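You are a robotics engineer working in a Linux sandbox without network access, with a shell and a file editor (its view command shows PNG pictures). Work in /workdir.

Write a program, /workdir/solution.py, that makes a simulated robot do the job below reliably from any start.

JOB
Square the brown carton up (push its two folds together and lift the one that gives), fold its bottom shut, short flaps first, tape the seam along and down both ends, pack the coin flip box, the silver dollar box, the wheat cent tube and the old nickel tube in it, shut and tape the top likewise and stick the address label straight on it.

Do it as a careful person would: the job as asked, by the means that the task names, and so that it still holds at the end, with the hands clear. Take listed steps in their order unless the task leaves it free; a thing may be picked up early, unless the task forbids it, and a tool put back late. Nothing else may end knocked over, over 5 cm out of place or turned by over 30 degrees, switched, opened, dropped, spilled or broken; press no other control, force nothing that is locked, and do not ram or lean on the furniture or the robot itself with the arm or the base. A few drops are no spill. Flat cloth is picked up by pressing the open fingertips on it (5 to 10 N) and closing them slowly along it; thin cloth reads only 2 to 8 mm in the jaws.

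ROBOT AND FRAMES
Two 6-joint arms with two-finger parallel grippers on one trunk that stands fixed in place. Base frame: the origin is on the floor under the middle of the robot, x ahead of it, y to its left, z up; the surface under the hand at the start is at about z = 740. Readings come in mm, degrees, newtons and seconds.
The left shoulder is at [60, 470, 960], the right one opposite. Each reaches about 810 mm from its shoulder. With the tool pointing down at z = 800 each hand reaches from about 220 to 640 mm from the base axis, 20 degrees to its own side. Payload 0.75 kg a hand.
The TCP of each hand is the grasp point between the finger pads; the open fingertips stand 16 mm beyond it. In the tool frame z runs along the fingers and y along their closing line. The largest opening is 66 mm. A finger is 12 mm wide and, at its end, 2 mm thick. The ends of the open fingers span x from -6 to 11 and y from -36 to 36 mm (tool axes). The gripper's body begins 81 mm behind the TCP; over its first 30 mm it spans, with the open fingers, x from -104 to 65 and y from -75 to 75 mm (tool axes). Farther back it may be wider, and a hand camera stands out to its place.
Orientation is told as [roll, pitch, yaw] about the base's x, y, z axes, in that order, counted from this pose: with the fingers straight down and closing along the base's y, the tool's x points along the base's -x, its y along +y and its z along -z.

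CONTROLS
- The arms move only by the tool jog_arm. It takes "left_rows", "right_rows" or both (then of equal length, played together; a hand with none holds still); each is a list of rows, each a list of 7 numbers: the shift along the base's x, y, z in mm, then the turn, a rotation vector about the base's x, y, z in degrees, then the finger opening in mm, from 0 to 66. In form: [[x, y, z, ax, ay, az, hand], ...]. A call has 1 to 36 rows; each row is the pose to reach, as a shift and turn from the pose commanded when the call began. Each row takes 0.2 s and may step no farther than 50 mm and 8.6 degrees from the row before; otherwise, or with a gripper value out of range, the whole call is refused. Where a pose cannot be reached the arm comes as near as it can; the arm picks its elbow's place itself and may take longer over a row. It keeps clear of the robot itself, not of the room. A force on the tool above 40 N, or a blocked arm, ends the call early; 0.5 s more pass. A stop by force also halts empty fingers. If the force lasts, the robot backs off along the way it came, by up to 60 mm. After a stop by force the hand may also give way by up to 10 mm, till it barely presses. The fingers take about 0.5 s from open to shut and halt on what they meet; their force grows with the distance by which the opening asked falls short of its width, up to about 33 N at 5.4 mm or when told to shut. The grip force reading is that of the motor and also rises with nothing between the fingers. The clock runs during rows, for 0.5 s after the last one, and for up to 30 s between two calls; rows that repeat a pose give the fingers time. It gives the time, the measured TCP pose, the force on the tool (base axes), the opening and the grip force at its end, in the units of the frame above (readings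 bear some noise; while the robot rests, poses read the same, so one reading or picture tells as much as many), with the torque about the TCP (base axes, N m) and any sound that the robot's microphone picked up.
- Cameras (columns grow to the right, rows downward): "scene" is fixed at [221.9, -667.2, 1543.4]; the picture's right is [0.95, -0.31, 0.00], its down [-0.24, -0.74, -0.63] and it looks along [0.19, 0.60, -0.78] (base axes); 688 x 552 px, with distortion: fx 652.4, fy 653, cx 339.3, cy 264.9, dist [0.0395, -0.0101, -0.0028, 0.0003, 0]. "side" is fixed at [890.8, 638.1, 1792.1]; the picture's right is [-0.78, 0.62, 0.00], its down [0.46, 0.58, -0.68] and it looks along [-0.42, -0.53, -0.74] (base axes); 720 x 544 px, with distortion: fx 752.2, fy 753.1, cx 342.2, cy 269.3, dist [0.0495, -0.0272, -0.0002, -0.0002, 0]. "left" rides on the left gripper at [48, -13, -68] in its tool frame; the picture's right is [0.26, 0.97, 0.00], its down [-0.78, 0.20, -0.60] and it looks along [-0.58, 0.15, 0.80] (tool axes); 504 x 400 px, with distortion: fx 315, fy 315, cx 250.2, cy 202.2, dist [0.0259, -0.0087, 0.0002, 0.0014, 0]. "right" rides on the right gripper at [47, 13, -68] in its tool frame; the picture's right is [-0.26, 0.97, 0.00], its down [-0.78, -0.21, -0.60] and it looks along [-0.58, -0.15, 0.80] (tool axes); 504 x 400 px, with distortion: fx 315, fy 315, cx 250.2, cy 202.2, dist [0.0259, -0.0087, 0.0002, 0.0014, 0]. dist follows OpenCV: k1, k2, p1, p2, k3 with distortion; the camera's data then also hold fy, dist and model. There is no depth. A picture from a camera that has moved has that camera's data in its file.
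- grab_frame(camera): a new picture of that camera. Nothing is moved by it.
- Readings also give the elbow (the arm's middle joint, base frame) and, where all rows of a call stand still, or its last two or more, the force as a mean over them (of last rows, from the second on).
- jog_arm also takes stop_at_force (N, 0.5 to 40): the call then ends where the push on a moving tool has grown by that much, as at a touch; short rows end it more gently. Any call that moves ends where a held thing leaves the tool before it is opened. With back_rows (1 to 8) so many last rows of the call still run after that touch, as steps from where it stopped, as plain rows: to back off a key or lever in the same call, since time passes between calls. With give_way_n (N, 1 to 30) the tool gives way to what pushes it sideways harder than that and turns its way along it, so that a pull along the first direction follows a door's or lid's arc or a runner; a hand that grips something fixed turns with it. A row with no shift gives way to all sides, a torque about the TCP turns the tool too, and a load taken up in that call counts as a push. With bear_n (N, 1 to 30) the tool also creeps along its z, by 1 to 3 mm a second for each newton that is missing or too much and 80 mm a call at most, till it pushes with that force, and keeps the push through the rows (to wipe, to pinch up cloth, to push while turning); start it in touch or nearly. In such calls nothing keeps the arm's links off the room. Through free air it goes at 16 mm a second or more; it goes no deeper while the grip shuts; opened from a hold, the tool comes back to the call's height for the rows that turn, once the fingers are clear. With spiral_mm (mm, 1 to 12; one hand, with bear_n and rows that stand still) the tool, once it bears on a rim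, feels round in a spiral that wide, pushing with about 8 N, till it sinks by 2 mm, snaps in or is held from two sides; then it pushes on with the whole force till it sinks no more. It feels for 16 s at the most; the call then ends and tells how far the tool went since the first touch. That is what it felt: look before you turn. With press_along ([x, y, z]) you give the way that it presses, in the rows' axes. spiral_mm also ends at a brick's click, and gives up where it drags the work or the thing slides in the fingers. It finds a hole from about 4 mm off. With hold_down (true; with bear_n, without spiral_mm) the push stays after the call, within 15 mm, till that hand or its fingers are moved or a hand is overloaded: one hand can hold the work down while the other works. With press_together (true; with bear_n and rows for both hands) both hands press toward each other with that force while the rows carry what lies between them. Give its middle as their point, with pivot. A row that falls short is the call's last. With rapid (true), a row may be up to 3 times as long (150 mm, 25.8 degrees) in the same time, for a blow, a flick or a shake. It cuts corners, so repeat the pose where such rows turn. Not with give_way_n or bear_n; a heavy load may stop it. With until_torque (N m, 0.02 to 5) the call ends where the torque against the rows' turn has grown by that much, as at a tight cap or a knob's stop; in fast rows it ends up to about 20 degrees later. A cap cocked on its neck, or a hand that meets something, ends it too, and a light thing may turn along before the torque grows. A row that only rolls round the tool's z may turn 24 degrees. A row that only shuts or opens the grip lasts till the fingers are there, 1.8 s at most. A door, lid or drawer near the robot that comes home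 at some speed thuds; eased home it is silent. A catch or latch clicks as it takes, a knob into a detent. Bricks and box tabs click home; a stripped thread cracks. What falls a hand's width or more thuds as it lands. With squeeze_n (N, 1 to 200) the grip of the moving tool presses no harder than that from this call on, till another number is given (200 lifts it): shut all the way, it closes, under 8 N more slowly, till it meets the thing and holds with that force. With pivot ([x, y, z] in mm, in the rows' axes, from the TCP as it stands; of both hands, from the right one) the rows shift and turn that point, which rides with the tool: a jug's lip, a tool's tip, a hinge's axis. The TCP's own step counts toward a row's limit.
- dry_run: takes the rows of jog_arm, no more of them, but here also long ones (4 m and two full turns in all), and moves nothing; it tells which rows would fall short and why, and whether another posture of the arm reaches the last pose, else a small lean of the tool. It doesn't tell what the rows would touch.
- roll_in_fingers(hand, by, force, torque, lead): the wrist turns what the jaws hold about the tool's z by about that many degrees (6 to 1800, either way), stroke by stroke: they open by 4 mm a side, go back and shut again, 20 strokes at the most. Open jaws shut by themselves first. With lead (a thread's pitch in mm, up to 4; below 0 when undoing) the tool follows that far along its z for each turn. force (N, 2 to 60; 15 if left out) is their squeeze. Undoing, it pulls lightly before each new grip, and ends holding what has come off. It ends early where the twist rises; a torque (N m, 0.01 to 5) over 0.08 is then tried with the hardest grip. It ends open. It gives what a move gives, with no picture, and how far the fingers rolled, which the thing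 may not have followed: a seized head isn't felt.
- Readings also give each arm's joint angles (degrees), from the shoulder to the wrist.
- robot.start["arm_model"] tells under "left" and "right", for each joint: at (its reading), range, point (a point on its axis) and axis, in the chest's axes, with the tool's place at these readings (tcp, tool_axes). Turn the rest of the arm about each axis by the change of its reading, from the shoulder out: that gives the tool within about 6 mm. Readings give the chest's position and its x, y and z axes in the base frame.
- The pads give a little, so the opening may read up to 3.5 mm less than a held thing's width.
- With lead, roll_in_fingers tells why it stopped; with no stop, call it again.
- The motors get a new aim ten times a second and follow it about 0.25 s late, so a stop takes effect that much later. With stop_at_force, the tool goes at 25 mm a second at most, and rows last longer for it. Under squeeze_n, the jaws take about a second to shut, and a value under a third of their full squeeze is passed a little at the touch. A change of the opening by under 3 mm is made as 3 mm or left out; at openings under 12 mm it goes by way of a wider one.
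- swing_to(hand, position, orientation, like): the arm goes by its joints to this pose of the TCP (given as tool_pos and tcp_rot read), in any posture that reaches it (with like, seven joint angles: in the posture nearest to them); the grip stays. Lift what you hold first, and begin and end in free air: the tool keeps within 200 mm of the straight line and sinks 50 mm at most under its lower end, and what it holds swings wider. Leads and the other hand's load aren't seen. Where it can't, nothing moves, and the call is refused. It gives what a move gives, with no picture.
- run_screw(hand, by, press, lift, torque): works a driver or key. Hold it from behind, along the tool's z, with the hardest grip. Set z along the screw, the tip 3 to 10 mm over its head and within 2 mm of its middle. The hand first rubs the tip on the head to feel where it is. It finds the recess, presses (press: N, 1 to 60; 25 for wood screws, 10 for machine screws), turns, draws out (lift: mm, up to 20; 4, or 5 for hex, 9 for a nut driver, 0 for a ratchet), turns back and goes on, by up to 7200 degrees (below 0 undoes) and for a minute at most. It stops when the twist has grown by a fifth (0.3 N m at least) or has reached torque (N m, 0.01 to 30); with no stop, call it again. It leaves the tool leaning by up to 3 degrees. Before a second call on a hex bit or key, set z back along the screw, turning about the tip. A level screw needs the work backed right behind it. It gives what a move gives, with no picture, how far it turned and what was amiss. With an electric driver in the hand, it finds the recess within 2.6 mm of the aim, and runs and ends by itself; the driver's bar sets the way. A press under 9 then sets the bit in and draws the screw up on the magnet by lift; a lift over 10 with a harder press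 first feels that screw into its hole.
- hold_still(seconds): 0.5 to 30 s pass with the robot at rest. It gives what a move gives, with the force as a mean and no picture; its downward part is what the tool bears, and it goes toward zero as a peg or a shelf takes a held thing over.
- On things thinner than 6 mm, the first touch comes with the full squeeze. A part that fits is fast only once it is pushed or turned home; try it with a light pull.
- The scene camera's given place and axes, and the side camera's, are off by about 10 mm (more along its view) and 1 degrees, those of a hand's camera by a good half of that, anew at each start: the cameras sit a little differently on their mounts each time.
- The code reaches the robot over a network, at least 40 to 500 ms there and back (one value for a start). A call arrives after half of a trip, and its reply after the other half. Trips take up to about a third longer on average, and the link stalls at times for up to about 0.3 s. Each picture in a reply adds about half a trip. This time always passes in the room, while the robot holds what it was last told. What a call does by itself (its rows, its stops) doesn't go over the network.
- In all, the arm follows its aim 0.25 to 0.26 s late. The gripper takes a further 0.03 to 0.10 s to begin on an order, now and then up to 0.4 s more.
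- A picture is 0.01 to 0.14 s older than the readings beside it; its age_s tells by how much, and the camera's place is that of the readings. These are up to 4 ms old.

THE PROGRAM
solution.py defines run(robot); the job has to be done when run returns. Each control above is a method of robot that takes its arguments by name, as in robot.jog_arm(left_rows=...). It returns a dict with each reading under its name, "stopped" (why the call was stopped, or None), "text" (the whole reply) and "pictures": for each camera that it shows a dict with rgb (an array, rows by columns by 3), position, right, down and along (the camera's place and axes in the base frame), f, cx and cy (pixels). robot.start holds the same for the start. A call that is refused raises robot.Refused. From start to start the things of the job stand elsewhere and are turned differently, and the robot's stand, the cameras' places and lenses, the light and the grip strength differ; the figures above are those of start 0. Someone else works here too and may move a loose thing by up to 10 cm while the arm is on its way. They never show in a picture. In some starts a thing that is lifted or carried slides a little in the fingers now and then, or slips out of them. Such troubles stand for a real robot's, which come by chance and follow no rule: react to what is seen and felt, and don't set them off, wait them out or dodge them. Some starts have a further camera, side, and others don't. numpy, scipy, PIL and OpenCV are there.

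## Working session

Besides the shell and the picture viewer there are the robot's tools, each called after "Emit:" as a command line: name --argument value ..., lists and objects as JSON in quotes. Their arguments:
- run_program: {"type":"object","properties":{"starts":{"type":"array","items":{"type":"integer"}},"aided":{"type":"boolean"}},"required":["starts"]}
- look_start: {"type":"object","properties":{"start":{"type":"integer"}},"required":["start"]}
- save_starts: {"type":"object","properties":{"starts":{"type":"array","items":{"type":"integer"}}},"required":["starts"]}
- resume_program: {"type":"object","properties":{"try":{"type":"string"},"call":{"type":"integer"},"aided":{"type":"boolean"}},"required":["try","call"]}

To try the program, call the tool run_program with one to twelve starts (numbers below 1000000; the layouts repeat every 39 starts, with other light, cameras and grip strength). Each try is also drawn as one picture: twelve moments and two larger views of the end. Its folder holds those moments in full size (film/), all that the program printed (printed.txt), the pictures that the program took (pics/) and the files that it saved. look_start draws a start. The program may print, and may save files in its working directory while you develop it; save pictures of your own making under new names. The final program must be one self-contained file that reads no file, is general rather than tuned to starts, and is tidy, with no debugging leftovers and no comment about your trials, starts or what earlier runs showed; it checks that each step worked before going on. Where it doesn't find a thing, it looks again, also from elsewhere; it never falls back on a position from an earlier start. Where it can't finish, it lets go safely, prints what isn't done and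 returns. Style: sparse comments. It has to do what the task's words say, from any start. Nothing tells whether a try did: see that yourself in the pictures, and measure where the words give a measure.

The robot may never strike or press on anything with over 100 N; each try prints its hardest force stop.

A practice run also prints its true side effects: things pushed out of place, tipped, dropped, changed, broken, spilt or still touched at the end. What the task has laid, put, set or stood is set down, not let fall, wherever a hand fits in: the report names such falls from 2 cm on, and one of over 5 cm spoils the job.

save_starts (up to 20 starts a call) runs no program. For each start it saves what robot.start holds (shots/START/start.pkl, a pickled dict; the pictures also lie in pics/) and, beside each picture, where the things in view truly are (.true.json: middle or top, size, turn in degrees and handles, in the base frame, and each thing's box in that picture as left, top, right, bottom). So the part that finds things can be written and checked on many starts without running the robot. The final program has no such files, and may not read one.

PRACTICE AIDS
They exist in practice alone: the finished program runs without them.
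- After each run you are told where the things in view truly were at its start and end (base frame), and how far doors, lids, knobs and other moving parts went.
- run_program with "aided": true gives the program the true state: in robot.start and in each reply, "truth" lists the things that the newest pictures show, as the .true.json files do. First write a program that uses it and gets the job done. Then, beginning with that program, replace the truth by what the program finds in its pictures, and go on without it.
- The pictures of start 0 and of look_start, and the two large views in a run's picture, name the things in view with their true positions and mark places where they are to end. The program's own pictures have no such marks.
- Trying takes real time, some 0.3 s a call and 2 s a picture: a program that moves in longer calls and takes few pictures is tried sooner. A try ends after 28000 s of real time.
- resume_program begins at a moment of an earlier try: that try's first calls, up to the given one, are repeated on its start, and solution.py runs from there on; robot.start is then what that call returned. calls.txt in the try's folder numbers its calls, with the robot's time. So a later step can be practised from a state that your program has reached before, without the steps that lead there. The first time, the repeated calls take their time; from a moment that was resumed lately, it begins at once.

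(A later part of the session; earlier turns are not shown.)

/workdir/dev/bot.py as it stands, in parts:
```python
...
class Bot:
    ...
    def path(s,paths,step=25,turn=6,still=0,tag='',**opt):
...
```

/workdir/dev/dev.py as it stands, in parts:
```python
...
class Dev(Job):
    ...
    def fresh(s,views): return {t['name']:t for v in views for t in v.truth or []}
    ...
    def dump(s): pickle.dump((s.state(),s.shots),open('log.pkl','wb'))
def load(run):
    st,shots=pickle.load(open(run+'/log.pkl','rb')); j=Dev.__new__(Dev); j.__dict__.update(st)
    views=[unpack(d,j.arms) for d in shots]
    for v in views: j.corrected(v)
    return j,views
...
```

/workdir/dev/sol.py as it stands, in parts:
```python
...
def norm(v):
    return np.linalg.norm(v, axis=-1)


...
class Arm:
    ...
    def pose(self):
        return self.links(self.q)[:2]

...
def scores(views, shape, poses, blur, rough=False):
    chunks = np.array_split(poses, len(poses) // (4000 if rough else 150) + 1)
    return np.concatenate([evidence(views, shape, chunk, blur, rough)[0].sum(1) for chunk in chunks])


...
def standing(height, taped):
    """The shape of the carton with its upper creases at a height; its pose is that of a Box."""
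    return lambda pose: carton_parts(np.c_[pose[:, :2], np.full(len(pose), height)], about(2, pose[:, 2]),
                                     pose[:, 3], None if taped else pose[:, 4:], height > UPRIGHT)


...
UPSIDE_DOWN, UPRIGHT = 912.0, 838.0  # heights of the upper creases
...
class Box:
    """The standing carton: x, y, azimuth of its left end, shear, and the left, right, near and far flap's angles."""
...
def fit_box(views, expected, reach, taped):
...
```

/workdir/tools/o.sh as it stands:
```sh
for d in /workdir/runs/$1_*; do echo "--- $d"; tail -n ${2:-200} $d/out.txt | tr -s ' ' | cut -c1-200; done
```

```bash
cd /workdir && cat src/b_see.py src/c_fit.py; sh tools/o.sh 091 | cut -c1-170 | head -150
```

```text
# ---------------------------------------------------------------- cameras

class View:
    """An undistorted picture, where it was taken from, and where the arms were."""

    BINS = 12

    def __init__(self, name, picture, rig):
        self.name = name
        self.K = np.array([[picture['f'], 0, picture['cx']], [0, picture.get('fy', picture['f']), picture['cy']], [0, 0, 1]])
        self.rgb = cv2.undistort(np.ascontiguousarray(picture['rgb']), self.K, vec(*picture.get('dist', [0] * 5)))
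        self.size = vec(*self.rgb.shape[1::-1])
        self.arm = next((arm for arm in rig.arms if arm.name == name), None)
        self.postures = {arm: (arm.read, arm.opening) for arm in rig.arms}
        u, _, v = np.linalg.svd(np.stack([picture[k] for k in ('right', 'down', 'along')], 1))
        self.base = self.arm.read_pose if self.arm else (vec(*picture['position']), np.eye(3))
        self.mount = (picture['position'] - self.base[0]) @ self.base[1], self.base[1].T @ u @ v
        self.eye, self.axes = self.placed(np.zeros(12))
        self.wood = vec(190, 145, 100)
        self.cache = {}

    def placed(self, fix):
        """The camera's pose, given six joint offsets and the shift and turn of its mount."""
        p, R = self.arm.links(self.postures[self.arm][0] + fix[:6])[:2] if self.arm else self.base
        return p + R @ (self.mount[0] + fix[6:9]), R @ turned(fix[9:]) @ self.mount[1]

    def pixels(self, points):
        """Columns and rows of points; those outside the picture fall on its border."""
        y = (points - self.eye) @ (self.axes @ self.K.T)
        uv = np.where(y[..., 2:] > 20, y[..., :2] / np.maximum(y[..., 2:], 20), 0)
        uv = np.rint(np.clip(uv, 0, self.size - 1)).astype(np.int32)
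        return uv[..., 1], uv[..., 0]

    @property
    def clear(self):
        """Pixels that no arm covers."""
        if 'clear' not in self.cache:
            mask = np.zeros(self.rgb.shape[:2], np.uint8)
            mask[6:-6, 6:-6] = 1
            for arm, (read, opening) in self.postures.items():
                if arm is self.arm:
                    p, R = arm.links(read + arm.offset)[:2]
                    for s in (-1, 1):
                        corners = [(x, s * (opening / 2 + y), z) for xs, ys, z in FINGER_OUTLINE for x in xs for y in ys]
                        y = (p + np.array(corners) @ R.T - self.eye) @ (self.axes @ self.K.T)
                        cv2.fillConvexPoly(mask, cv2.convexHull((y[:, :2] / np.maximum(y[:, 2:], 3)).astype(np.int32)), 0)
                    continue
                centres, radii = arm.balls(read + arm.offset, opening, loaded=False)
                for y, r in zip((centres - self.eye) @ (self.axes @ self.K.T), radii):
                    if y[2] > r:
                        cv2.circle(mask, (y[:2] / y[2]).astype(int).tolist(), int(r * self.K[0, 0] / y[2]), 0, -1)
            self.cache['clear'] = cv2.erode(mask, np.ones((5, 5)))
        return self.cache['clear']

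    def edges(self, blur):
        """How much more clearly than usual an edge runs through each pixel, in each of BINS directions."""
        if blur not in self.cache:
            if blur:
                maps = [cv2.GaussianBlur(m.astype(np.float32), (0, 0), blur) * blur ** 0.5 for m in self.edges(0)]
            else:
                image = cv2.GaussianBlur(np.log(self.rgb + np.float32(20)), (0, 0), 0.9) @ CONTRASTS
                gx, gy = (cv2.Sobel(image, cv2.CV_32F, 1 - i, i, scale=1 / 8) for i in (0, 1))
                xx, xy, yy = (gx * gx).sum(2), (gx * gy).sum(2), (gy * gy).sum(2)
                normals = [(float(sin(a)), float(cos(a))) for a in np.arange(self.BINS) * 180 / self.BINS]
                across = [np.sqrt(np.maximum(s * s * xx - 2 * s * c * xy + c * c * yy, 0)) for s, c in normals]
                grain, maps = np.median(across[0]), []
                for i, e in enumerate(across):
                    sharp = np.maximum(e - 1.5 * across[i - self.BINS // 2] - 0.6 * cv2.GaussianBlur(e, (0, 0), 3)
                                       - 0.5 * grain, 0)
                    sharp = 100 * sharp / (sharp + 0.008)
                    maps.append((sharp - cv2.blur(sharp, (25, 25)) - 2) * self.clear)
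            self.cache[blur] = np.clip(np.rint(maps), -127, 127).astype(np.int8)
        return self.cache[blur]

    def colour(self, name, blur):
        """How much of a colour there is round each pixel, from -25 to 75."""
        if (name, blur) not in self.cache:
            smooth = cv2.GaussianBlur(self.rgb, (0, 0), 0.8) / self.wood.astype(np.float32)
            mask = (COLOURS[name](*np.moveaxis(smooth, 2, 0)) * np.float32(100) - 25) * self.clear
            self.cache[name, blur] = cv2.GaussianBlur(mask, (0, 0), blur + 0.5).astype(np.int8)
        return self.cache[name, blur]


FINGER_OUTLINE = (((-7, 9), (-1, 3), 17), ((-13, 15), (-1, 9), -10), ((-31, 33), (-1, 23), -50))
CONTRASTS = np.array([[.33, 1, .5], [.34, -1, .5], [.33, 0, -1]], np.float32)
# Red, green and blue are taken relative to those of the table.
COLOURS = {'yellow': lambda r, g, b: (g > 1.15 * b) & (g > 0.97 * r) & (g > 0.55),
           'purple': lambda r, g, b: (b > 1.6 * g) & (r > 0.97 * g) & (b > 0.5),
           'blue': lambda r, g, b: (b > 2.25 * r) & (b > 1.5 * g) & (g > 1.15 * r) & (b > 0.6),
           'red': lambda r, g, b: (r > 1.4 * g) & (b > 0.85 * g) & (b < 1.9 * g) & (r > 0.45),
           'orange': lambda r, g, b: (r > 1.15 * g) & (b < 0.75 * g) & (r > 0.35),
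           'plain': lambda r, g, b: ~COLOURS['orange'](r, g, b),
           'white': lambda r, g, b: (b > 1.3 * r) & (r > 0.75) & (g > r),
           'green': lambda r, g, b: (g > 1.15 * r) & (b < 1.35 * g) & (g < 0.95),
           'black': lambda r, g, b: (r < 0.55) & (g < 0.65)}


def feature_tracks(views):
    """Points seen in three or more views, as arrays of view, point and ray."""
    sift = cv2.SIFT_create(1500, contrastThreshold=0.015)
    rays, marks = [], []
    for view in views:
        keys, d = sift.detectAndCompute(cv2.cvtColor(view.rgb, cv2.COLOR_RGB2GRAY), view.clear)
        rays.append((np.array([k.pt for k in keys]) - 0.25 - view.K[:2, 2]) / np.diag(view.K)[:2])
        marks.append(np.sqrt(d / d.sum(1, keepdims=True)))
    parent = {}

    def root(key):
        while parent.setdefault(key, key) != key:
            key = parent[key]
        return key

    for i, a in enumerate(views):
        for j, b in enumerate(views[:i]):
            alike = marks[i] @ marks[j].T
            best, rows = alike.argmax(1), np.arange(len(alike))
            second, first = np.sqrt(np.maximum(1 - np.partition(alike, -2, 1)[:, -2:], 0)).T
            ra = unit(np.c_[rays[i], np.ones(len(best))] @ a.axes.T)
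            rb = unit(np.c_[rays[j][best], np.ones(len(best))] @ b.axes.T)
            skew = abs(np.cross(ra, rb) @ unit(a.eye - b.eye + 1e-6))
            good = np.flatnonzero((first < 0.78 * second) & (alike.argmax(0)[best] == rows) & (skew < 0.13))
            if len(good) >= 14:
                agree = cv2.findEssentialMat(rays[i][good], rays[j][best[good]], np.eye(3), cv2.RANSAC, 0.999, 0.004)[1]
                if agree is not None and agree.sum() >= 12:
                    for k in good[agree[:, 0] > 0]:
                        parent[root((i, k))] = root((j, best[k]))
    groups = {}
    for key in parent:
        groups.setdefault(root(key), []).append(key)
    tracks = [t for t in groups.values() if 3 <= len(t) == len({i for i, _ in t})]
    if len(tracks) < 80:
        raise Failed('too little is seen to calibrate the cameras')
    return [np.array(a) for a in zip(*[(i, n, rays[i][k]) for n, track in enumerate(tracks) for i, k in track])]


def calibrate(views, tracks, tops=()):
    """Bundle adjustment for each camera's joint offsets and mount; tops are points of known height."""
    cam, point, ray = tracks
    names = sorted({v.name for v in views})
    slots = [slice(12 * names.index(v.name), 12 * names.index(v.name) + 12) for v in views]
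    hand, fixed = (1, .25, .3, 2.2, 1.1, 1.6, 4, 4, 4, .6, .6, .6), (0,) * 6 + (12, 12, 12, 1, 1, 1)
    doubt = np.concatenate([hand if name in ('left', 'right') else fixed for name in names]) ** 2
    wobble = np.concatenate([vec(.6, .6, .6, .1, .1, .1) * (1 if v.arm else .1) for v in views]) ** 2
    focal = np.array([v.K[0, 0] for v in views])[cam]
    eyes, axes = np.array([v.eye for v in views]), np.array([v.axes for v in views])
    fix, count, n = np.zeros(len(doubt)), point.max() + 1, 6 * len(views)

    def summed(index, size, values):
        total = np.zeros((size,) + values.shape[1:])
        np.add.at(total, index, values)
        return total

    def apart(a, b):
        return np.r_[a[0] - b[0], turn_of(a[1] @ b[1].T)]

    d = unit(np.einsum('nij,nj->ni', axes[cam], np.c_[ray, np.ones(len(ray))]))
    off_ray = np.eye(3) - d[:, :, None] * d[:, None, :]
    points = np.linalg.solve(summed(point, count, off_ray) + 1e-7 * np.eye(3),
                             summed(point, count, off_ray @ eyes[cam][..., None]))[..., 0]
    near = (abs(points - vec(550, -100, 830)) < vec(500, 800, 280)).all(1)
    for turn in range(32):
        if turn % 4 == 0:
            slope, at = np.zeros((n, len(fix))), fix
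            model = [v.placed(fix[s]) for v, s in zip(views, slots)]
            for i, (v, s) in enumerate(zip(views, slots)):
                slope[6 * i:6 * i + 6, s] = np.transpose([apart(v.placed(fix[s] + e), model[i]) for e in np.eye(12) / 10]) * 10
            prior = np.linalg.inv(slope * doubt @ slope.T + np.diag(wobble))
        stray = np.concatenate([apart(pose, m) for pose, m in zip(zip(eyes, axes), model)]) + slope @ at
        fix = doubt * (slope.T @ prior @ stray)
        d = points[point] - eyes[cam]
        y = np.einsum('nji,nj->ni', axes[cam], d)
        depth = np.maximum(y[:, 2:], 30)
        error = (y[:, :2] / depth - ray) * focal[:, None]
        weight = (4 * near[point] / (1 + (norm(error) / max(0.7, 30 * 0.7 ** turn)) ** 2))[:, None, None]
        by_point = (np.swapaxes(axes[cam], 1, 2)[:, :2] - (y[:, :2] / depth)[..., None] * axes[cam][:, None, :, 2])
        by_point *= (focal[:, None] / depth)[..., None]
        by_cam = np.concatenate([-by_point, np.cross(by_point, d[:, None]) * DEG], 2)
        cam_t, point_t = np.swapaxes(weight * by_cam, 1, 2), np.swapaxes(weight * by_point, 1, 2)
        own_point = summed(point, count, point_t @ by_point) + 1e-4 * np.eye(3)
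        pull = summed(point, count, point_t @ error[..., None])[..., 0]
        for top in tops if turn > 16 else ():
            on = (norm((points - top)[:, :2]) < 30) & (abs(points[:, 2] - top[2]) < 8)
            own_point[on, 2, 2] += 0.5
            pull[on, 2] += 0.5 * (points[on, 2] - top[2])
        loose = np.linalg.inv(own_point)
        mixed = np.zeros((len(views), 6, count, 3))
        mixed[cam, :, point] = cam_t @ by_point
        mixed = mixed.reshape(n, count, 3)
        passed = np.einsum('api,pij->apj', mixed, loose).reshape(n, -1)
        normal = prior - passed @ mixed.reshape(n, -1).T
        for i, own in enumerate(summed(cam, len(views), cam_t @ by_cam)):
            normal[6 * i:6 * i + 6, 6 * i:6 * i + 6] += own
        step = -np.linalg.solve(normal, summed(cam, len(views), cam_t @ error[..., None]).ravel()
                                + prior @ stray - passed @ pull.ravel())
        points -= np.clip(np.einsum('pij,pj->pi', loose, pull + np.tensordot(step, mixed, 1)), -30, 30)
        eyes, axes = eyes + step.reshape(-1, 6)[:, :3], turned(step.reshape(-1, 6)[:, 3:]) @ axes
    good = (norm(error) < 1.5) & near[point]
    support = {name: sum(good[cam == i].sum() for i, v in enumerate(views) if v.name == name) for name in names}
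    return {name: fix[12 * i:12 * i + 12] for i, name in enumerate(names) if support[name] >= 25}
# ---------------------------------------------------------------- shapes

# Dots are points on edges with the edge's direction, plates a corner and two sides, spots points by colour.
Part = namedtuple('Part', 'dots plates spots', defaults=(np.zeros((0, 3, 3)), {}))


def line(*corners, pitch=12):
    dots = []
    for a, b in zip(np.array(corners, float), corners[1:]):
        n = max(2, round(norm(b - a) / pitch))
        dots += [(a + (k + 0.5) / n * (b - a), unit(b - a)) for k in range(n)]
    return np.array(dots)


def outline(x, y, z, pitch=12):
    return line(*[(x[i], y[j], z) for i, j in ((0, 0), (1, 0), (1, 1), (0, 1), (0, 0))], pitch=pitch)


def circle(centre, radius, count):
    return np.array([(centre + radius * heading(a), heading(a + 90)) for a in np.arange(count) * 360 / count])


def lattice(*ranges):
    return np.stack(np.meshgrid(*ranges, indexing='ij'), -1).reshape(-1, len(ranges)).astype(float)


def cuboid(x, y, z, pitch=10):
    low, high = np.transpose([x, y, z]).astype(float)
    sides = np.diag(high - low)
    plates = [(corner, s * sides[i - 1], s * sides[i - 2]) for i in range(3) for corner, s in ((low, 1), (high, -1))]
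    uprights = [line((a, b, z[0]), (a, b, z[1]), pitch=pitch) for a in x for b in y]
    return Part(np.vstack([outline(x, y, h, pitch) for h in z] + uprights), np.array(plates))


def lying(part, height=TABLE):
    """The shape of a part that rests on something; its pose is x, y, azimuth and, if given, height."""
    return lambda pose: [(part, np.c_[pose[:, :2], pose[:, 3] if pose.shape[1] > 3 else np.full(len(pose), height)],
                          about(2, pose[:, 2]))]


def evidence(views, shape, poses, blur, rough=False):
    """For each pose and each dot or spot of a shape: the support summed over the views, and how many see it."""
    points, ways, plates, colours = [], [], [], []
    for part, p, R in shape(poses):
        dots = part.dots[::4 if rough else 1]
        turn = np.swapaxes(R, 1, 2)
        points.append(p[:, None] + dots[:, 0] @ turn)
        ways.append(dots[:, 1] @ turn)
        plates.append(part.plates @ turn[:, None] + vec(1, 0, 0)[:, None] * p[:, None, None])
        colours += [(name, p[:, None] + spots @ turn) for name, spots in part.spots.items()]
    points = np.concatenate(points + [spots for _, spots in colours], 1, dtype=np.float32)
    ways, plates = np.concatenate(ways, 1, dtype=np.float32), np.concatenate(plates, 1, dtype=np.float32)
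    opaque = plates.shape[1] and not rough
    if opaque:
        normal = unit(np.cross(plates[:, :, 1], plates[:, :, 2]))
        gauge = np.concatenate([plates[:, :, 1:] / norm(plates[:, :, 1:])[..., None] ** 2, normal[:, :, None]], 2)
        origin = (gauge @ plates[:, :, 0, :, None])
        a, b, h = np.moveaxis(gauge @ np.swapaxes(points, 1, 2)[:, None] - origin, 2, 0)
    support, seen = np.zeros((2,) + points.shape[:2], np.float32)
    n = ways.shape[1]
    for view in views:
        rows, columns = view.pixels(points)
        shown = view.clear[rows, columns]
        if not shown.any():
            continue
        if opaque:
            ea, eb, eh = np.moveaxis(gauge @ view.eye.astype(np.float32)[:, None] - origin, 2, 0)
< truncated lines 267-382 >
..., z = size
    if x > 3 * y:
        return [(size, parcel(size, **{colour: (np.linspace(-.4, .4, 12), [0])})),
                (size, parcel(size, white=(np.linspace(-.4, .25, 6), [0]), **{colour: ((.42, .46), (-.25, 0, .25))}))]
    spots = {colour: (np.linspace(-.4, .4, 4), (-.36, 0, .36))}
    return [(s, parcel(s, **spots)) for s in dict.fromkeys([(x, y, z), (x, z, y), (y, z, x)])]


def leaflet():
    def at(up, across):
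        return up / 2, across, up * cos(30)
    return coloured(Part(line(at(0, -210), at(0, 210), at(306, 210), at(306, -210), at(0, -210), pitch=25)),
                    white=[at(up, s) for up in (10, 80, 150, 220, 296) for s in (-202, 202)]
                    + [at(up, s) for up in (8, 298) for s in range(-160, 161, 80)])


def panel(half, length, sides=(-1, 1), end=True):
    """A piece of card that runs along z from a crease on the x axis."""
    edges = [line((s * half, 0, 0), (s * half, 0, length)) for s in sides]
    edges += [line((-half, 0, length), (half, 0, length))] * end
    return Part(np.vstack(edges), np.array([[(-half, 0, 0), (2 * half, 0, 0), (0, 0, length)]], float))


def taped_lid():
    edges = [line((-111, s, -30), (-111, s, 2), (111, s, 2), (111, s, -30), pitch=8) for s in (-24, 24)]
    return coloured(Part(np.vstack(edges), np.array([[(-110, -75, 0), (220, 0, 0), (0, 150, 0)]], float)),
                    orange=lattice(range(-90, 91, 30), (-16, 16), [2]))


def carton_parts(rim, axes, shear, angles, open_below):
    """Walls and flaps of the squared carton; rim is the middle of its upper creases. Without angles it is taped."""
    parts, across = [(LID, rim, axes)] * (angles is None), about(2, -shear)[..., 0]
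    for i, (offset, facing) in enumerate(((110 * X, 180 - shear), (-110 * X, -shear),
                                          (-75 * across, 180 + 0 * shear), (75 * across, 0 * shear))):
        p, R = rim + (axes @ offset[..., None])[..., 0], axes @ about(2, facing)
        down = R @ about(0, 180)
        wall, flap = PANELS[i // 2]
        parts += [(wall, p, down)] + [(flap, p + 96 * down[..., 2], down)] * open_below
        if angles is not None:
            parts.append((flap, p - R[..., 2] * (4 if i < 2 else 0), R @ about(0, -angles[:, i])))
    return parts


def standing(height, taped):
    """The shape of the carton with its upper creases at a height; its pose is that of a Box."""
    return lambda pose: carton_parts(np.c_[pose[:, :2], np.full(len(pose), height)], about(2, pose[:, 2]),
                                     pose[:, 3], None if taped else pose[:, 4:], height > UPRIGHT)


def rolled(quarters):
    """The shape of the carton with its bottom taped, rolled away from the robot out of standing upside down."""
    def shape(pose):
        axes = about(2, pose[:, 2]) @ about(0, 90 * quarters)
        middle = np.c_[pose[:, :2], np.full(len(pose), TABLE + (86, 76)[quarters % 2])]
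        return carton_parts(middle + 85 * axes[..., 2], axes, np.full(len(pose), 90), None, True)
    return shape


def sleeve(pose):
    """The shape of the opened carton on its side; the pose is x, y and azimuth of the wall below, and the shear."""
    axes = about(2, pose[:, 2]) @ about(0, 90) @ about(2, 180)
    middle = np.c_[pose[:, :2], np.full(len(pose), TABLE + 2)] - 75 * (axes @ about(2, pose[:, 3]))[..., 0]
    return carton_parts(middle + 48 * axes[..., 2], axes, 180 - pose[:, 3], np.zeros((len(pose), 4)), True)


def wall_and_flap(half):
    wall = panel(half, 96, sides=[1])
    return wall._replace(dots=np.vstack([wall.dots, line((-half, 0, 0), (half, 0, 0))])), panel(half - 3, 75)


UPSIDE_DOWN, UPRIGHT = 912.0, 838.0  # heights of the upper creases
ROLLER = vec(233, -31.5, 0)
GUN_GRIP = Way(vec(53, 0, 0), leaning(0, 0, 180))  # the tool in the gun's axes
PANELS = wall_and_flap(75), wall_and_flap(110)
FLAT, LID, GUN, GUN_HEAD, FEEDER, LEAFLET = flat_carton(), taped_lid(), tape_gun(), gun_head(), label_feeder(), leaflet()
LABEL = coloured(Part(outline((-57, 57), (-38, 38), 0, 6)), white=lattice((-52, -25, 0, 25, 52), (-34, 34), [0]))
BOARD = coloured(Part(outline((-105, 105), (-80, 80), 8)), green=outline((-99, 99), (-74, 74), 8, 30)[:, 0])
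TABLE_EDGE = Part(line((0, -600, 0), (0, 300, 0), pitch=8))
GOODS = {'old nickel tube': ('blue', (85, 28, 28)), 'wheat cent tube': ('red', (85, 28, 28)),
         'coin flip box': ('yellow', (70, 54, 40)), 'silver dollar box': ('purple', (54, 54, 26))}
--- /workdir/runs/091_start47
#48 table edge [224.2 -0.4 -0.1] m61 err 
#48 leaflet [ 643.3 -192.1 11.8] m49 err [-3.7 -2.4 -0.2] 
#48 carton [ 466.3 -181.2 -84.6] m16 err [-1.2 -0.5 0.4] 
#48 gun [ 377. -500.6 1.9] m43 err [-1. -0.6 0.9] 
#48 feeder [525.4 207.8 -10. ] m49 err [-0.6 -0.2 -1. ] 
#48 board [356.9 169.6 80.4] m40 err [-1.1 1.6 -0.6] 
#48 old nickel tube [352.6 147.8 -8.9 746.7 85. 28. 28. ] m39 err [-1.4 0.8 0.1 -1.3] 
#48 wheat cent tube [343. 89.3 -9.3 747.2 85. 28. 28. ] m27 err [-1. 1.3 -0.3 -0.8] 
#48 coin flip box [324.2 237.8 80.8 747.9 70. 54. 40. ] m47 err [ 0.2 0.8 -0.2 -0.1] 
#48 silver dollar box [415.2 222.6 81.3 747.6 54. 54. 26. ] m38 err [ 0.2 0.6 0.3 -0.4] 
SAVED 0 call 48 t 96.0 == 0 survey done, real 128
#53 carton [ 465.8 -181.3 -84.7] m20 err [-1.7 -0.6 0.3] 
#60 carton [ 470.4 -149.5 -85.7] m19 err [-2.1 -0.8 -0.7] 
#68 carton [ 468. -148.1 -85.2] m16 err [-4.5 0.6 -0.2] 
 buckle [15. 18. 13.] 4 real 3.7 opened [ 7.3 -85.7 124.6] [-0.3 0.7 2.3]
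#82 sleeve [465.2 -64.6 -84.9 80.7] true m16 ([467.0, -67.0, 742.0], -85.0, 0) 80.5 99.5 80.5
#99 box [ 430.4 -159.3 127.7 99.4 -1.3 -3.9 -1.5 -4. ] m20 true l0(-1,-3,0) r0(3,-3,0) n0(1,-1,0) f0(1,-5,0)
SAVED 1 call 99 t 258.0 == 1 square_up done, real 140
#120 box [ 422.9 -147.8 128.6 92.7 -2.2 60.3 -3.4 -3.4] m22 true l-1(-1,-2,0) r62(3,-3,0) n-1(3,-1,0) f0(-1,-5,0)
#132 box [ 423.9 -147.4 128. 92.2 63.5 60.1 -1.1 -3.6] m24 true l65(-1,-2,0) r62(3,-4,0) n-1(2,-1,0) f-0(1,-5,0)
#136 STOP stopped in row 7 (right hand): the held thing left the tool; the commanded pose is now the measured one
#143 box [ 429.4 -157. 128.2 92.5 62.4 94.2 -2.3 -3.4] m24 true l65(-1,-2,0) r96(2,-4,0) n-1(1,-1,0) f-0(-0,-5,0)
#147 STOP stopped in row 6 (right hand): the held thing left the tool; the commanded pose is now the measured one
#154 box [ 422.7 -146.9 128.2 92.4 92. 85. -1.1 -3.1] m24 true l93(-1,-3,0) r87(2,-4,0) n-1(1,-1,0) f-0(-0,-5,0)
#182 box [ 419.2 -150.6 127.8 92.8 91.6 90.8 88.8 88.4] m26 true l90(-3,-5,0) r90(1,-4,0) n90(-1,-2,0) f90(-1,-6,0)
#187 gun [ 375.7 -502.3 1.4] m34 err [-2.3 -2.3 0.4] 
 grip r 23.5 9.8N grip r 21.8 32.1N gun in hand [-12.9 47.5] 36.31852
 true gun tilt (92, 0)
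 heard 5 0
 at left wall err [ 2.3 1.5 -0. ] 203
 heard 10 0
 heard 10 1
#213 gun [ 388.9 -512.3 9.3] m40 err [-2.1 -2.3 0.3] 
#220 box [ 418.9 -148.2 127. 93.6 90. 90. 90. 90. ] m30 true l90(-0,-2,0) r90(4,-3,0) n90(4,-1,0) f90(-1,-5,0)
 tape [nan nan nan nan]
 tape [83. 86. 84. 83. 85. 82. 83. 86. 84. 84. 83. 87. 89. 86. 85. 84. 87. 84. 86. 83. 85.]
 tape [98. 97. 92. 93.]
SAVED 2 call 220 t 557.5 == 2 close done, real 281
#235 roll 2 [ 424.9 -162.4 126.6 87.3 1. -5.8 -0.6 -3. ] m25 true l-0(2,-1,0) r0(6,-5,0) n1(4,-1,0) f0(4,-5,0)
SAVED 3 call 235 t 605.1 == 3 turn_over done, real 40
#240 old nickel tube [353. 148.4 -9.1 747.4 85. 28. 28. ] m39 err [-1. 1.4 -0.1 -0.6] 
 grip l 27.6 33.4N #255 old nickel tube [298.1 16.8 40.2 738.4 85. 28. 28. ] m33 err [-1.9 0.8 0.2 -1.6] 
#261 old nickel tube [269.4 -35.9 41.4 737.7 85. 28. 28. ] m27 err [-1.6 1.1 1.4 -2.3] 
 TROUBLE pack_good the old nickel tube is not between the fingers
#273 box [ 425.2 -162.3 126.7 87.4 0.8 -6.6 -1. -2.8] m24 true l-0(2,-1,0) r0(5,-5,0) n1(4,-0,0) f0(4,-4,0)
#279 old nickel tube [268.7 -35.6 40. 738.8 85. 28. 28. ] m19 err [-2.3 1.4 0. -1.2] 
 grip l 27.6 32.9N #294 old nickel tube [299. 17. 41. 738.6 85. 28. 28. ] m32 err [-2. -0. 0. -1.4] 
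 grip r 27.6 33.0N #298 STOP stopped in row 4 (right hand): the held thing left the tool; the commanded pose is now the measured one
 TROUBLE pack_good the load has slipped out of the fingers
#310 box [ 425.1 -162.4 126.7 87.6 0.5 -4.3 -0.8 -2.5] m24 true l-0(2,-1,0) r0(5,-5,0) n1(4,-0,0) f0(3,-5,0)
 shows old nickel tube [np.int64(0)]
#319 old nickel tube [414.9 29.4 -15.7 739. 85. 28. 28. ] m24 err [ -1.1 0.4 -88.7 -1. ] 
#324 old nickel tube [414.6 30.1 341.8 739.8 85. 28. 28. ] m25 err [-1.4 1.1 88.8 -0.2] 
 grip l 27.6 32.5N #342 old nickel tube [302. 17.4 42. 738.5 85. 28. 28. ] m42 err [ -1. 0.4 -89. -1.5] 
 grip r 27.6 33.2N check box [ 428.1 -163.6 127.8 90.4 -0.4 -2.8 -2.2 0. ] 20.387804
 shows old nickel tube [np.int64(28)]
#359 wheat cent tube [343.1 89.5 -8.2 746.8 85. 28. 28. ] m33 err [-0.9 1.5 0.8 -1.2] 
 grip l 27.4 32.6N #375 wheat cent tube [361.1 99.6 59.6 745.9 85. 28. 28. ] m38 err [-0.9 0.6 0.6 -2.1] 
 grip r 27.6 33.2N check box [ 428.2 -163.4 128.5 90.6 -1.3 -2.8 -1. -0.4] 19.26699
 shows wheat cent tube [np.int64(68)]
#393 coin flip box [323.6 238.4 80.3 747.2 70. 54. 40. ] m43 err [-0.4 1.4 -0.7 -0.8] 
 grip l 52.3 33.0N #409 coin flip box [281.1 19.3 60.4 740. 70. 54. 40. ] m49 err [-1.9 0.3 -0.6 0. ] 
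 grip r 52.3 32.4N check box [ 427.9 -163. 129.5 90. -0.8 -3.2 -1.4 -0.7] 18.62683
 shows coin flip box [np.int64(312)]
#426 silver dollar box [414.4 223.9 80.5 748. 54. 54. 26. ] m36 err [-0.6 0.9 -0.5 -0. ] 
 grip l 53.0 32.9N #443 silver dollar box [321.1 18.4 148.8 739.8 54. 54. 26. ] m41 err [-0.9 -0.6 -2.2 -0.2] 
 grip r 53.0 33.3N check box [ 428.3 -161.4 129.4 90. -0.3 -3.2 51.2 -0.3] 19.173367
 shows silver dollar box [np.int64(247)]
#463 box [ 425.8 -163.8 127.2 88.4 0. -4.7 -0.6 -4.4] m20 true l-0(0,-2,0) r0(4,-4,0) n1(3,-1,0) f-1(1,-5,0)
SAVED 4 call 463 t 1050.1 == 4 pack done, real 363
#475 box [ 425. -164.1 126.9 89.1 -0.2 58.8 0.9 -4.9] m21 true l-0(0,-2,0) r61(4,-5,0) n1(4,-1,0) f-1(-0,-5,0)
#487 box [ 425.1 -165. 127.3 87.8 61.7 59.3 0.8 -4.4] m23 true l63(-0,-4,0) r61(3,-5,0) n1(1,-2,0) f-1(1,-5,0)
#497 box [ 427. -167.9 127.4 87.4 61.8 81.1 1.2 -5.2] m26 true l63(-0,-2,0) r83(4,-5,0) n1(1,-2,0) f-1(1,-6,0)
#507 box [ 425.2 -166.7 127.4 87.5 81.8 81.1 2.2 -5.6] m25 true l83(-1,-3,0) r83(4,-5,0) n1(1,-2,0) f-1(1,-6,0)
#526 Fl30 #527 Fl31 #528 Fl33 #529 Fl32 #531 Fl32 #534 box [ 428.3 -168.5 128.6 91.1 91. 93. 88.7 88.7] m28 true l92(-3,-4,0) r93(1,-5,0) n90(1,-2,0) f90(-3,-6,0)
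#535 Fl30 #536 Fl29 #539 gun [ 391.3 -512.1 9.9] m38 err [ 0.3 -2.1 0.9] 
#540 Fl30 #541 Fl29 grip r 22.3 10.0N #542 Fl29 grip r 21.8 32.3N gun in hand [-11.1 44.9] 38.030304
 true gun tilt (89, 0)
 heard 6 0
#552 Fl31 at left wall err [2.3 2.4 1.5] 555
 heard 13 1
 heard 13 2
#565 gun [ 386. -510.6 8.7] m41 err [-1. -1.6 -0.3] 
#572 box [ 437.9 -171.5 126.4 92.2 90. 90. 90. 90. ] m34 true l90(-2,-3,0) r90(2,-3,0) n90(4,-1,0) f90(-3,-5,0)
 tape [nan nan nan nan]
 tape [86. 82. 87. 81. 87. 84. 87. 87. 86. 80. 82. 88. 84. 85. 86. 84. 85. 83. 82. 82. 84.]
 tape [52. 47. 46. 48.]
SAVED 5 call 572 t 1324.0 == 5 close done, real 308
#578 feeder [525.4 207.8 -10. ] m46 err [-0.6 -0.2 -1. ] 
 label on feeder [np.float64(-12.5), np.float64(-24.666666666666668), np.float64(-13.166666666666666)]
 check box [ 438.4 -169.7 126.8 91.5 90. 90. 90. 90. ] 30.22488
#614 box [ 437.3 -170.7 126.2 91.9 90. 90. 90. 90. ] m21 true l90(-1,-3,0) r90(2,-4,0) n90(4,-2,0) f90(-3,-5,0)
 label -2.33548092451944 -21.070504664752473 1.2118223278741027 57.81022
SAVED 6 call 614 t 1412.7 == 6 label done, real 93
SAVED 7 call 616 t 1422.2 == 7 park done, real 7
doubts [] times {'swing_to': [6.0, 4.0, 6.0, 0.0], 'jog_arm': [419.0, 1063.0, 1416.0, 907.0], 'grab_frame': [191.0, 150.0, 0.0, 0.0]}
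--- /workdir/runs/091_start53
#48 table edge [150.4 -0.1 -0.1] m32 err 
#48 leaflet [ 626.1 -208.6 10. ] m35 err [-2.3 -0.1 -0. ] 
#48 carton [ 408.7 -151.2 -97.3] m20 err [-1.1 1.2 -0.3] 
#48 gun [ 323.7 -529.1 13. ] m31 err [-0.3 2.9 -0. ] 
#48 feeder [556.5 160.6 -17.6] m48 err [-2.5 3.6 -0.6] 
#48 board [365.9 244. 1.2] m33 err [-2.1 3. 0.2] 
#48 old nickel tube [343.7 244.4 91. 746.5 85. 28. 28. ] m36 err [-2.3 3.4 -0. -1.5] 
#48 wheat cent tube [283.8 243. 91.6 746.8 85. 28. 28. ] m23 err [-2.2 3. 0.6 -1.2] 
#48 coin flip box [427.2 288.9 182.2 747.1 70. 54. 40. ] m41 err [-1.8 2.9 1.2 -0.9] 
#48 silver dollar box [429.1 197. 1. 747.6 54. 54. 26. ] m41 err [-1.9 3. 0. -0.4] 
SAVED 0 call 48 t 86.5 == 0 survey done, real 125
#56 carton [ 409.2 -151.5 -97.3] m20 err [-0.7 0.9 -0.3] 
 buckle [ 30. 18. -40.] 4 real 4.4 opened [-11.2 -85.5 123.3] [3.3 1. 3.9]
#69 sleeve [421.1 -75.9 -95.1 81.3] true m16 ([423.0, -77.0, 742.0], -95.0, 0) 79.5 100.5 79.5
#86 box [ 432.5 -160.7 126.1 98.5 -2.9 -0.2 0.3 -3.2] m19 true l-0(0,-0,0) r1(4,-2,0) n0(1,1,0) f0(3,-3,0)
SAVED 1 call 86 t 204.6 == 1 square_up done, real 92
#107 box [ 427.5 -152.7 125.6 92. -3.3 63.1 0.8 -4.7] m23 true l-1(2,1,0) r66(6,-4,0) n-0(4,1,0) f0(2,-3,0)
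#118 box [ 426.9 -151.2 125.2 91.7 61. 62.9 -0.4 -4.2] m26 true l65(2,1,0) r66(5,-2,0) n-1(3,1,0) f-0(4,-3,0)
#122 STOP stopped in row 6 (right hand): the held thing left the tool; the commanded pose is now the measured one
#129 box [ 419.1 -141.3 125.2 91.6 99. 62.3 -0.2 -4.4] m24 true l102(2,-0,0) r66(6,-2,0) n-1(4,-0,0) f-0(5,-3,0)
#133 STOP stopped in row 6 (right hand): the held thing left the tool; the commanded pose is now the measured one
#140 box [ 425.4 -150.5 126.1 92.8 82.7 93.6 -0.3 -4.7] m27 true l86(2,-0,0) r98(6,-3,0) n-1(5,1,0) f-0(2,-3,0)
#167 box [ 425.1 -154.8 125.3 92.7 81.8 140.3 87. 86.3] m24 true l92(-1,-4,0) r91(2,-3,0) n90(2,-1,0) f90(1,-5,0)
#172 gun [ 324.4 -529.6 13.3] m33 err [0.4 2.4 0.3] 
 grip r 22.2 10.9N grip r 21.8 33.1N gun in hand [-7.3 42.7] 36.32161
 true gun tilt (88, 0)
 heard 6 1
 at left wall err [0.5 1.2 3.3] 188
 heard 12 1
 heard 12 2
#198 gun [ 330.3 -530. 14.1] m34 err [0.3 2. 0.1] 
#205 box [ 425.8 -152.5 124.4 93. 90. 90. 90. 90. ] m26 true l90(0,-0,0) r90(5,-2,0) n90(4,2,0) f90(0,-3,0)
 tape [2. 1. 2. 1.]
 tape [87. 87. 87. 85. 88. 89. 89. 87. 86. 87. 86. 86. 88. 87. 88. 90. 87. 90. 90. 87. 89.]
 tape [81. 78. 78. 71.]
#214 gun [ 330.5 -529.8 14.4] m33 err [0.5 2.2 0.4] 
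 grip r 21.8 9.3N grip r 21.8 33.1N gun in hand [-11.2 42.6] 34.980675
 true gun tilt (87, 0)
 heard 5 0
 at left wall err [-0.4 -0.4 2.5] 230
 heard 9 0
 heard 9 1
#240 gun [ 328.8 -529.5 13.6] m33 err [-0.2 1.5 0.6] 
#247 box [ 426. -152.1 124.7 92. 90. 90. 90. 90. ] m26 true l90(1,-0,0) r90(5,-1,0) n90(3,2,0) f90(2,-2,0)
 tape [36. 37. 34. 37.]
 tape [81. 83. 84. 84. 86. 89. 91. 88. 89. 86. 87. 89. 88. 87. 89. 88. 88. 89. 90. 88. 92.]
 tape [74. 74. 74. 76.]
SAVED 2 call 247 t 600.8 == 2 close done, real 400
#262 roll 2 [ 426.1 -159.2 125.7 87.7 -0.3 -2.8 2.1 -5.1] m22 true l-0(4,-1,0) r0(6,-5,0) n1(5,-1,0) f0(5,-5,0)
SAVED 3 call 262 t 645.7 == 3 turn_over done, real 40
#267 old nickel tube [342.8 244.1 90.9 747.3 85. 28. 28. ] m35 err [-3.2 3.1 -0.1 -0.7] 
 grip l 27.4 33.1N #281 old nickel tube [320.9 59.2 59.6 737.5 85. 28. 28. ] m18 err [-1.1 2.2 -0.4 -2.5] 
```

```bash
cd /workdir && sed -n 50,185p src/c_fit.py; sh tools/o.sh 091 | cut -c1-170 | sed -n 150,230p
```

```text
        colours += [(name, p[:, None] + spots @ turn) for name, spots in part.spots.items()]
    points = np.concatenate(points + [spots for _, spots in colours], 1, dtype=np.float32)
    ways, plates = np.concatenate(ways, 1, dtype=np.float32), np.concatenate(plates, 1, dtype=np.float32)
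    opaque = plates.shape[1] and not rough
    if opaque:
        normal = unit(np.cross(plates[:, :, 1], plates[:, :, 2]))
        gauge = np.concatenate([plates[:, :, 1:] / norm(plates[:, :, 1:])[..., None] ** 2, normal[:, :, None]], 2)
        origin = (gauge @ plates[:, :, 0, :, None])
        a, b, h = np.moveaxis(gauge @ np.swapaxes(points, 1, 2)[:, None] - origin, 2, 0)
    support, seen = np.zeros((2,) + points.shape[:2], np.float32)
    n = ways.shape[1]
    for view in views:
        rows, columns = view.pixels(points)
        shown = view.clear[rows, columns]
        if not shown.any():
            continue
        if opaque:
            ea, eb, eh = np.moveaxis(gauge @ view.eye.astype(np.float32)[:, None] - origin, 2, 0)
            t = h / (h - eh + 1e-6)
            shown = shown * ~((t > 0) & (t < 1) & (abs(h) > 2.2) & (abs(a + t * (ea - a) - 0.5) < 0.51)
                              & (abs(b + t * (eb - b) - 0.5) < 0.51)).any(1)
        d = ways @ (view.axes @ view.K.T).astype(np.float32)
        angle = np.arctan2(d[..., 1] - rows[:, :n] * d[..., 2], d[..., 0] - columns[:, :n] * d[..., 2])
        bins = np.rint(angle * View.BINS / np.pi).astype(int) % View.BINS
        values, first = [view.edges(blur)[bins, rows[:, :n], columns[:, :n]]], n
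        for name, spots in colours:
            span = slice(first, first + spots.shape[1])
            values.append(view.colour(name, blur)[rows[:, span], columns[:, span]])
            first = span.stop
        support += np.hstack(values) * shown
        seen += shown
    return support, seen


def scores(views, shape, poses, blur, rough=False):
    chunks = np.array_split(poses, len(poses) // (4000 if rough else 150) + 1)
    return np.concatenate([evidence(views, shape, chunk, blur, rough)[0].sum(1) for chunk in chunks])


def refine(views, shape, pose, spread, blurs=(4, 2, 2, 1, 1, 1, 1)):
    """Climbs to the pose near the given one that the views support best."""
    chance = np.random.default_rng(0)
    mean = pose
    for i, blur in enumerate(blurs):
        steps = chance.normal(size=(120, len(pose))) * (chance.random((120, len(pose))) < 0.6)
        tried = np.vstack([pose, mean, pose + steps * spread * 0.65 ** i])
        score = scores(views, shape, tried, blur)
        order = np.argsort(-score)
        pose, mean = tried[order[0]], tried[order[:6]].mean(0)
    return pose, score.max()


Found = namedtuple('Found', 'pose score match')


def search(views, shape, grid, spread, keep=3):
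    """The best pose of a shape, from the most promising ones of a grid; match is its mean support."""
    score, found = scores(views, shape, grid, 4, rough=True), []
    for _ in range(keep):
        seed = grid[score.argmax()]
        found.append(refine(views, shape, seed, vec(*spread)))
        score[(abs(grid - seed) <= 3 * vec(*spread)).all(1)] = -np.inf
    pose, total = max(found, key=lambda f: f[1])
    support, seen = evidence(views, shape, pose[None], 1)
    return Found(pose, total, support.sum() / max(seen.sum(), seen.size / 2))


def coloured(part, **spots):
    return part._replace(spots={name: np.array(points, float) for name, points in spots.items()})


def flat_carton():
    def at(u, v):
        return u, v, min(12.5, 12.5 + (u + 35) * 0.035)
    edges = [line(at(-185, v), at(-35, v), at(185, v)) for v in (-123, -48, 48, 123)]
    edges += [line(at(u, -123), at(u, 123)) for u in (-184, 184)]
    edges += [line(at(u, 52 * s), at(u, 123 * s), pitch=8) for u in (-38, -32) for s in (-1, 1)]
    return Part(np.vstack(edges))


def tape_gun():
    """Its origin is the middle of the handle, x runs to the roll and z along the roll's axis."""
    handle = cuboid((-55, 73), (-10, 10), (-14, 14))
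    hub = vec(128, 24, 25)
    rims = [circle(hub, 55, 28), circle(hub, 38, 24), circle(ROLLER + 25 * Z, 11, 6)]
    return coloured(handle._replace(dots=np.vstack([handle.dots] + rims)),
                    red=np.vstack([lattice(range(-45, 70, 12), [0], [14]), circle(hub, 26, 8)[:, 0]]),
                    orange=circle(hub, 47, 10)[:, 0], black=[ROLLER + 25 * Z])


def gun_head():
    """The roll, the roller and the tape between them."""
    hub, edges = vec(128, 24, 0), []
    for side in (-24 * Z, 24 * Z):
        edges += [circle(hub + side, 55, 36)[24:], circle(ROLLER + side, 13.5, 12),
                  line(vec(177, 49, 0) + side, vec(221, -38, 0) + side, pitch=10)]
    edges += [line(rim - 24 * Z, rim + 24 * Z, pitch=5) for rim in (ROLLER + 13.5 * heading(a) for a in (35, 215, 280))]
    tape = ROLLER + lattice(range(-52, 11, 4), [0], (-20, -7, 7, 20)) @ about(2, 35).T
    beside = ROLLER + np.vstack([lattice((17, 21, 25), [0], range(-21, 22, 6)),
                                 lattice(range(-12, 13, 4), [0], (-32, -28, 28, 32))]) @ about(2, 35).T
    return coloured(Part(np.vstack(edges)), orange=tape, plain=beside)


def gun_grip(pose):
    """The tool in the gun's axes, once the gun has slid along its handle and dipped in the fingers."""
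    return Way(GUN_GRIP.p + pose[..., :1] * X, about(1, -pose[..., 1]) @ GUN_GRIP.R)


def held_gun(p, R):
    def shape(pose):
        grip = gun_grip(pose)
        axes = R @ np.swapaxes(grip.R, 1, 2)
        return [(GUN_HEAD, p - (axes @ grip.p[..., None])[..., 0], axes)]
    return shape


def label_feeder():
    """Its origin is under the middle of the label, x points into the feeder."""
    body = cuboid((-22, 85), (-60, 60), (0, 75), 20)
    return coloured(body._replace(dots=np.vstack([body.dots, outline((-57, 57), (-38, 38), 75, 5)])),
                    white=lattice((-52, -25, 0, 25, 52), (-34, 34), [75]),
                    black=np.vstack([lattice((-20, 10, 40, 70), (-49, 49), [75]), lattice([70], (-20, 20), [75])]))


def parcel(size, **spots):
    """A cuboid good; the spots on its top are given as shares of its length and width."""
    x, y, z = size
    return coloured(cuboid((-x / 2, x / 2), (-y / 2, y / 2), (0, z), 7),
                    **{colour: lattice(along, across, [1]) * size for colour, (along, across) in spots.items()})


def faces(colour, size):
    """Sizes and parts of a good as it may lie, its usual way first; a tube has a coloured stripe and cap."""
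    x, y, z = size
    if x > 3 * y:
        return [(size, parcel(size, **{colour: (np.linspace(-.4, .4, 12), [0])})),
 grip l 27.4 33.1N #281 old nickel tube [320.9 59.2 59.6 737.5 85. 28. 28. ] m18 err [-1.1 2.2 -0.4 -2.5] 
 grip r 27.4 33.2N check box [ 428.8 -158. 125.8 90.3 -0.3 17.7 0.4 -3. ] 20.131067
 shows old nickel tube [np.int64(96)]
#298 wheat cent tube [283.1 243.2 91.1 747.4 85. 28. 28. ] m29 err [-2.9 3.2 0.1 -0.6] 
 grip l 27.4 33.2N #312 wheat cent tube [313.9 62.3 58.6 744.3 85. 28. 28. ] m12 err [-7.1 7.3 -1.4 4.3] MISSED
#318 wheat cent tube [317.5 59. 60.2 742.9 85. 28. 28. ] m16 err [-3.5 4. 0.2 2.9] 
 TROUBLE pack_good the wheat cent tube has been moved
#331 box [ 426.6 -158.7 125.7 87.9 -0.5 -0.1 1.2 -6.3] m21 true l-0(4,-1,0) r0(7,-4,0) n1(6,-1,0) f-1(5,-4,0)
#337 wheat cent tube [319.7 57.6 59.2 736.5 85. 28. 28. ] m16 err [-1.3 2.6 -0.8 -3.5] 
 grip r 27.4 33.2N check box [ 427.3 -158.1 125.4 88. 1.7 18.3 1.5 -5.4] 21.579678
 shows wheat cent tube [np.int64(71)]
#355 coin flip box [425.9 289.1 1.4 747.8 70. 54. 40. ] m43 err [-3.1 3.1 0.4 -0.2] 
 grip l 52.2 32.5N #369 coin flip box [322. 58.9 58.3 738.3 70. 54. 40. ] m24 err [-2. 1.9 -1.7 -1.7] 
 grip r 52.5 33.5N check box [ 427.2 -158.2 125.2 88.1 2.8 47.6 1.6 -6. ] 20.220873
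 shows coin flip box [np.int64(302)]
#386 silver dollar box [428.5 197.6 1. 747.5 54. 54. 26. ] m36 err [-2.5 3.6 0. -0.5] 
 grip l 53.3 33.0N #400 silver dollar box [321.1 58.4 60.5 739.1 54. 54. 26. ] m23 err [-1.9 1.4 0.5 -0.9] 
 grip r 53.3 33.0N check box [ 426.6 -157.1 125.5 87.1 3.7 -20.1 1.3 -5. ] 20.76247
 shows silver dollar box [np.int64(253)]
#419 box [ 426.5 -158.9 125.6 87.8 -0.4 -17.8 1.2 -6.1] m20 true l-0(3,-1,0) r0(7,-5,0) n1(6,-1,0) f-1(5,-4,0)
SAVED 4 call 419 t 916.5 == 4 pack done, real 228
#422 Fr36 #423 STOP stopped in row 1 (right hand): the force on the tool passed its limit at 49 N (the readings are from after the stop); the commanded pose is now the me
 TROUBLE shut_short_flaps stopped in row 1 (right hand): the force on the tool passed its limit at 49 N (the readings are from after the stop); the commanded pose is now 
#436 box [ 426.7 -159.1 126.2 87.3 -1.1 -9.4 2.3 -6.4] m21 true l-0(3,-2,0) r-0(7,-5,0) n1(6,-1,0) f-1(5,-6,0)
#447 box [ 426.4 -158.6 125.9 88.6 -0.2 60.4 2.5 -6.1] m21 true l-0(3,-2,0) r64(7,-4,0) n1(6,-1,0) f-1(3,-4,0)
#459 box [ 427.2 -159.3 125.7 87.2 60.7 60.4 2.1 -6.3] m24 true l64(2,-1,0) r64(6,-4,0) n1(4,-0,0) f-1(3,-4,0)
#469 box [ 428.4 -162. 126.3 87.4 60.7 80.1 2.6 -6.1] m26 true l64(2,-2,0) r83(6,-4,0) n1(4,-1,0) f-1(5,-4,0)
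#479 box [ 426.7 -160.4 126.3 87. 79.7 80.1 2.4 -6.1] m25 true l83(2,-2,0) r83(5,-4,0) n1(3,-1,0) f-1(5,-4,0)
#498 Fl30 #499 Fl30 #505 box [ 432.2 -161.5 127.8 90.5 45.1 -30.4 87.9 84.6] m24 true l93(2,-3,0) r94(6,-3,0) n91(5,-2,0) f90(2,-5,0)
#510 gun [ 329.7 -529.2 14.1] m33 err [0.7 1.8 1.1] 
 grip r 21.8 10.1N grip r 21.8 33.2N #515 Fl30 #517 Fl29 gun in hand [-6.4 42.5] 37.489246
 true gun tilt (87, 0)
 heard 6 0
#523 Fl31 #524 Fl31 #525 Fl30 #526 Fl30 at left wall err [-1.6 -0. 2.3] 526
 heard 13 1
#527 Fl30 heard 13 2
#528 Fl29 #536 gun [ 330.5 -529.5 14.1] m33 err [0.5 2.5 1.1] 
#543 box [ 443.6 -164.6 126.4 89.4 90. 90. 90. 90. ] m33 true l91(3,-1,0) r91(6,-1,0) n90(4,1,0) f90(5,-2,0)
 tape [36. 37. 39. 32.]
 tape [85. 87. 87. 83. 85. 89. 89. 88. 90. 88. 87. 91. 92. 90. 89. 90. 90. 88. 88. 88. 89.]
 tape [70. 63. 69. 67.]
SAVED 5 call 543 t 1200.1 == 5 close done, real 331
#549 feeder [556.4 158.2 -16.9] m38 err [-2.6 1.2 0.1] 
 label on feeder [np.float64(-12.5), np.float64(-7.0), np.float64(-25.0)]
 check box [ 445.8 -167.4 125.9 91.3 90. 90. 90. 90. ] 26.743486
#585 box [ 442.3 -161.6 125.3 90.4 90. 90. 90. 90. ] m19 true l90(4,-1,0) r90(8,-1,0) n90(7,1,0) f90(5,-3,0)
 label -1.1401596606103117 -21.207295962667143 0.021674210387942594 58.68592
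SAVED 6 call 585 t 1281.8 == 6 label done, real 84
SAVED 7 call 587 t 1290.4 == 7 park done, real 5
doubts [] times {'swing_to': [6.0, 3.0, 5.0, 0.0], 'jog_arm': [399.0, 1054.0, 1285.0, 912.0], 'grab_frame': [182.0, 125.0, 0.0, 0.0]}
```

```bash
cd /workdir && ls runs | tail -22; cat > /tmp/flapscan.py <<'E'
import sys,os; sys.path.insert(0,'/workdir/dev'); os.chdir('/tmp')
from dev import *
import sol
rows=[]
for run in sys.argv[1:]:
    j,views=load('/workdir/runs/'+run)
    V={v.n:v for v in views}
    for c in j.cases:
        if c[0]!='box' or c[3].get('taped'): continue
        exp=c[1]; vs=[V[n] for n in c[2] if n in V]
        if not vs: continue
        T=j.fresh(vs)
        shape=standing(exp.height,False)
        f=fit_box(vs,exp,40,False); b=Box(f.pose,exp.height)
        tr={}
        for k,t in T.items():
            if k.endswith(('bottom' if b.height>UPRIGHT else 'top')+' flap'):
                n=min(range(4),key=lambda n:norm(getattr(b,('left','right','near','far')[n]).hinge-t['pivot'])); tr[n]=t['now']
        for i in range(4):
            scan=np.tile(f.pose,(64,1)); scan[:,4+i]=np.linspace(-30,159,64)
            s=scores(vs,shape,scan,2)
            rows.append((run,c[2][-1],i,exp.pose[4+i],tr.get(i,np.nan),f.pose[4+i],s,len(vs)))
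        for v in vs: v.cache={}
pickle.dump(rows,open('/tmp/flaprows_%s.pkl'%sys.argv[1],'wb'))
E
(python3 /tmp/flapscan.py 091_start47 & python3 /tmp/flapscan.py 091_start53; wait); ls /tmp/flaprows*
```

```text
076_start0
077_start0
078_start0
079_start0
080_start0
081_start2
081_start4
082_start2
082_start4
083_start2
084_start2
085_start12
085_start7
086_start7
087_start7
088_start41
088_start44
089_start44
090_start44
091_start47
091_start53
092_start53
/tmp/flaprows_091_start47.pkl
/tmp/flaprows_091_start53.pkl
```

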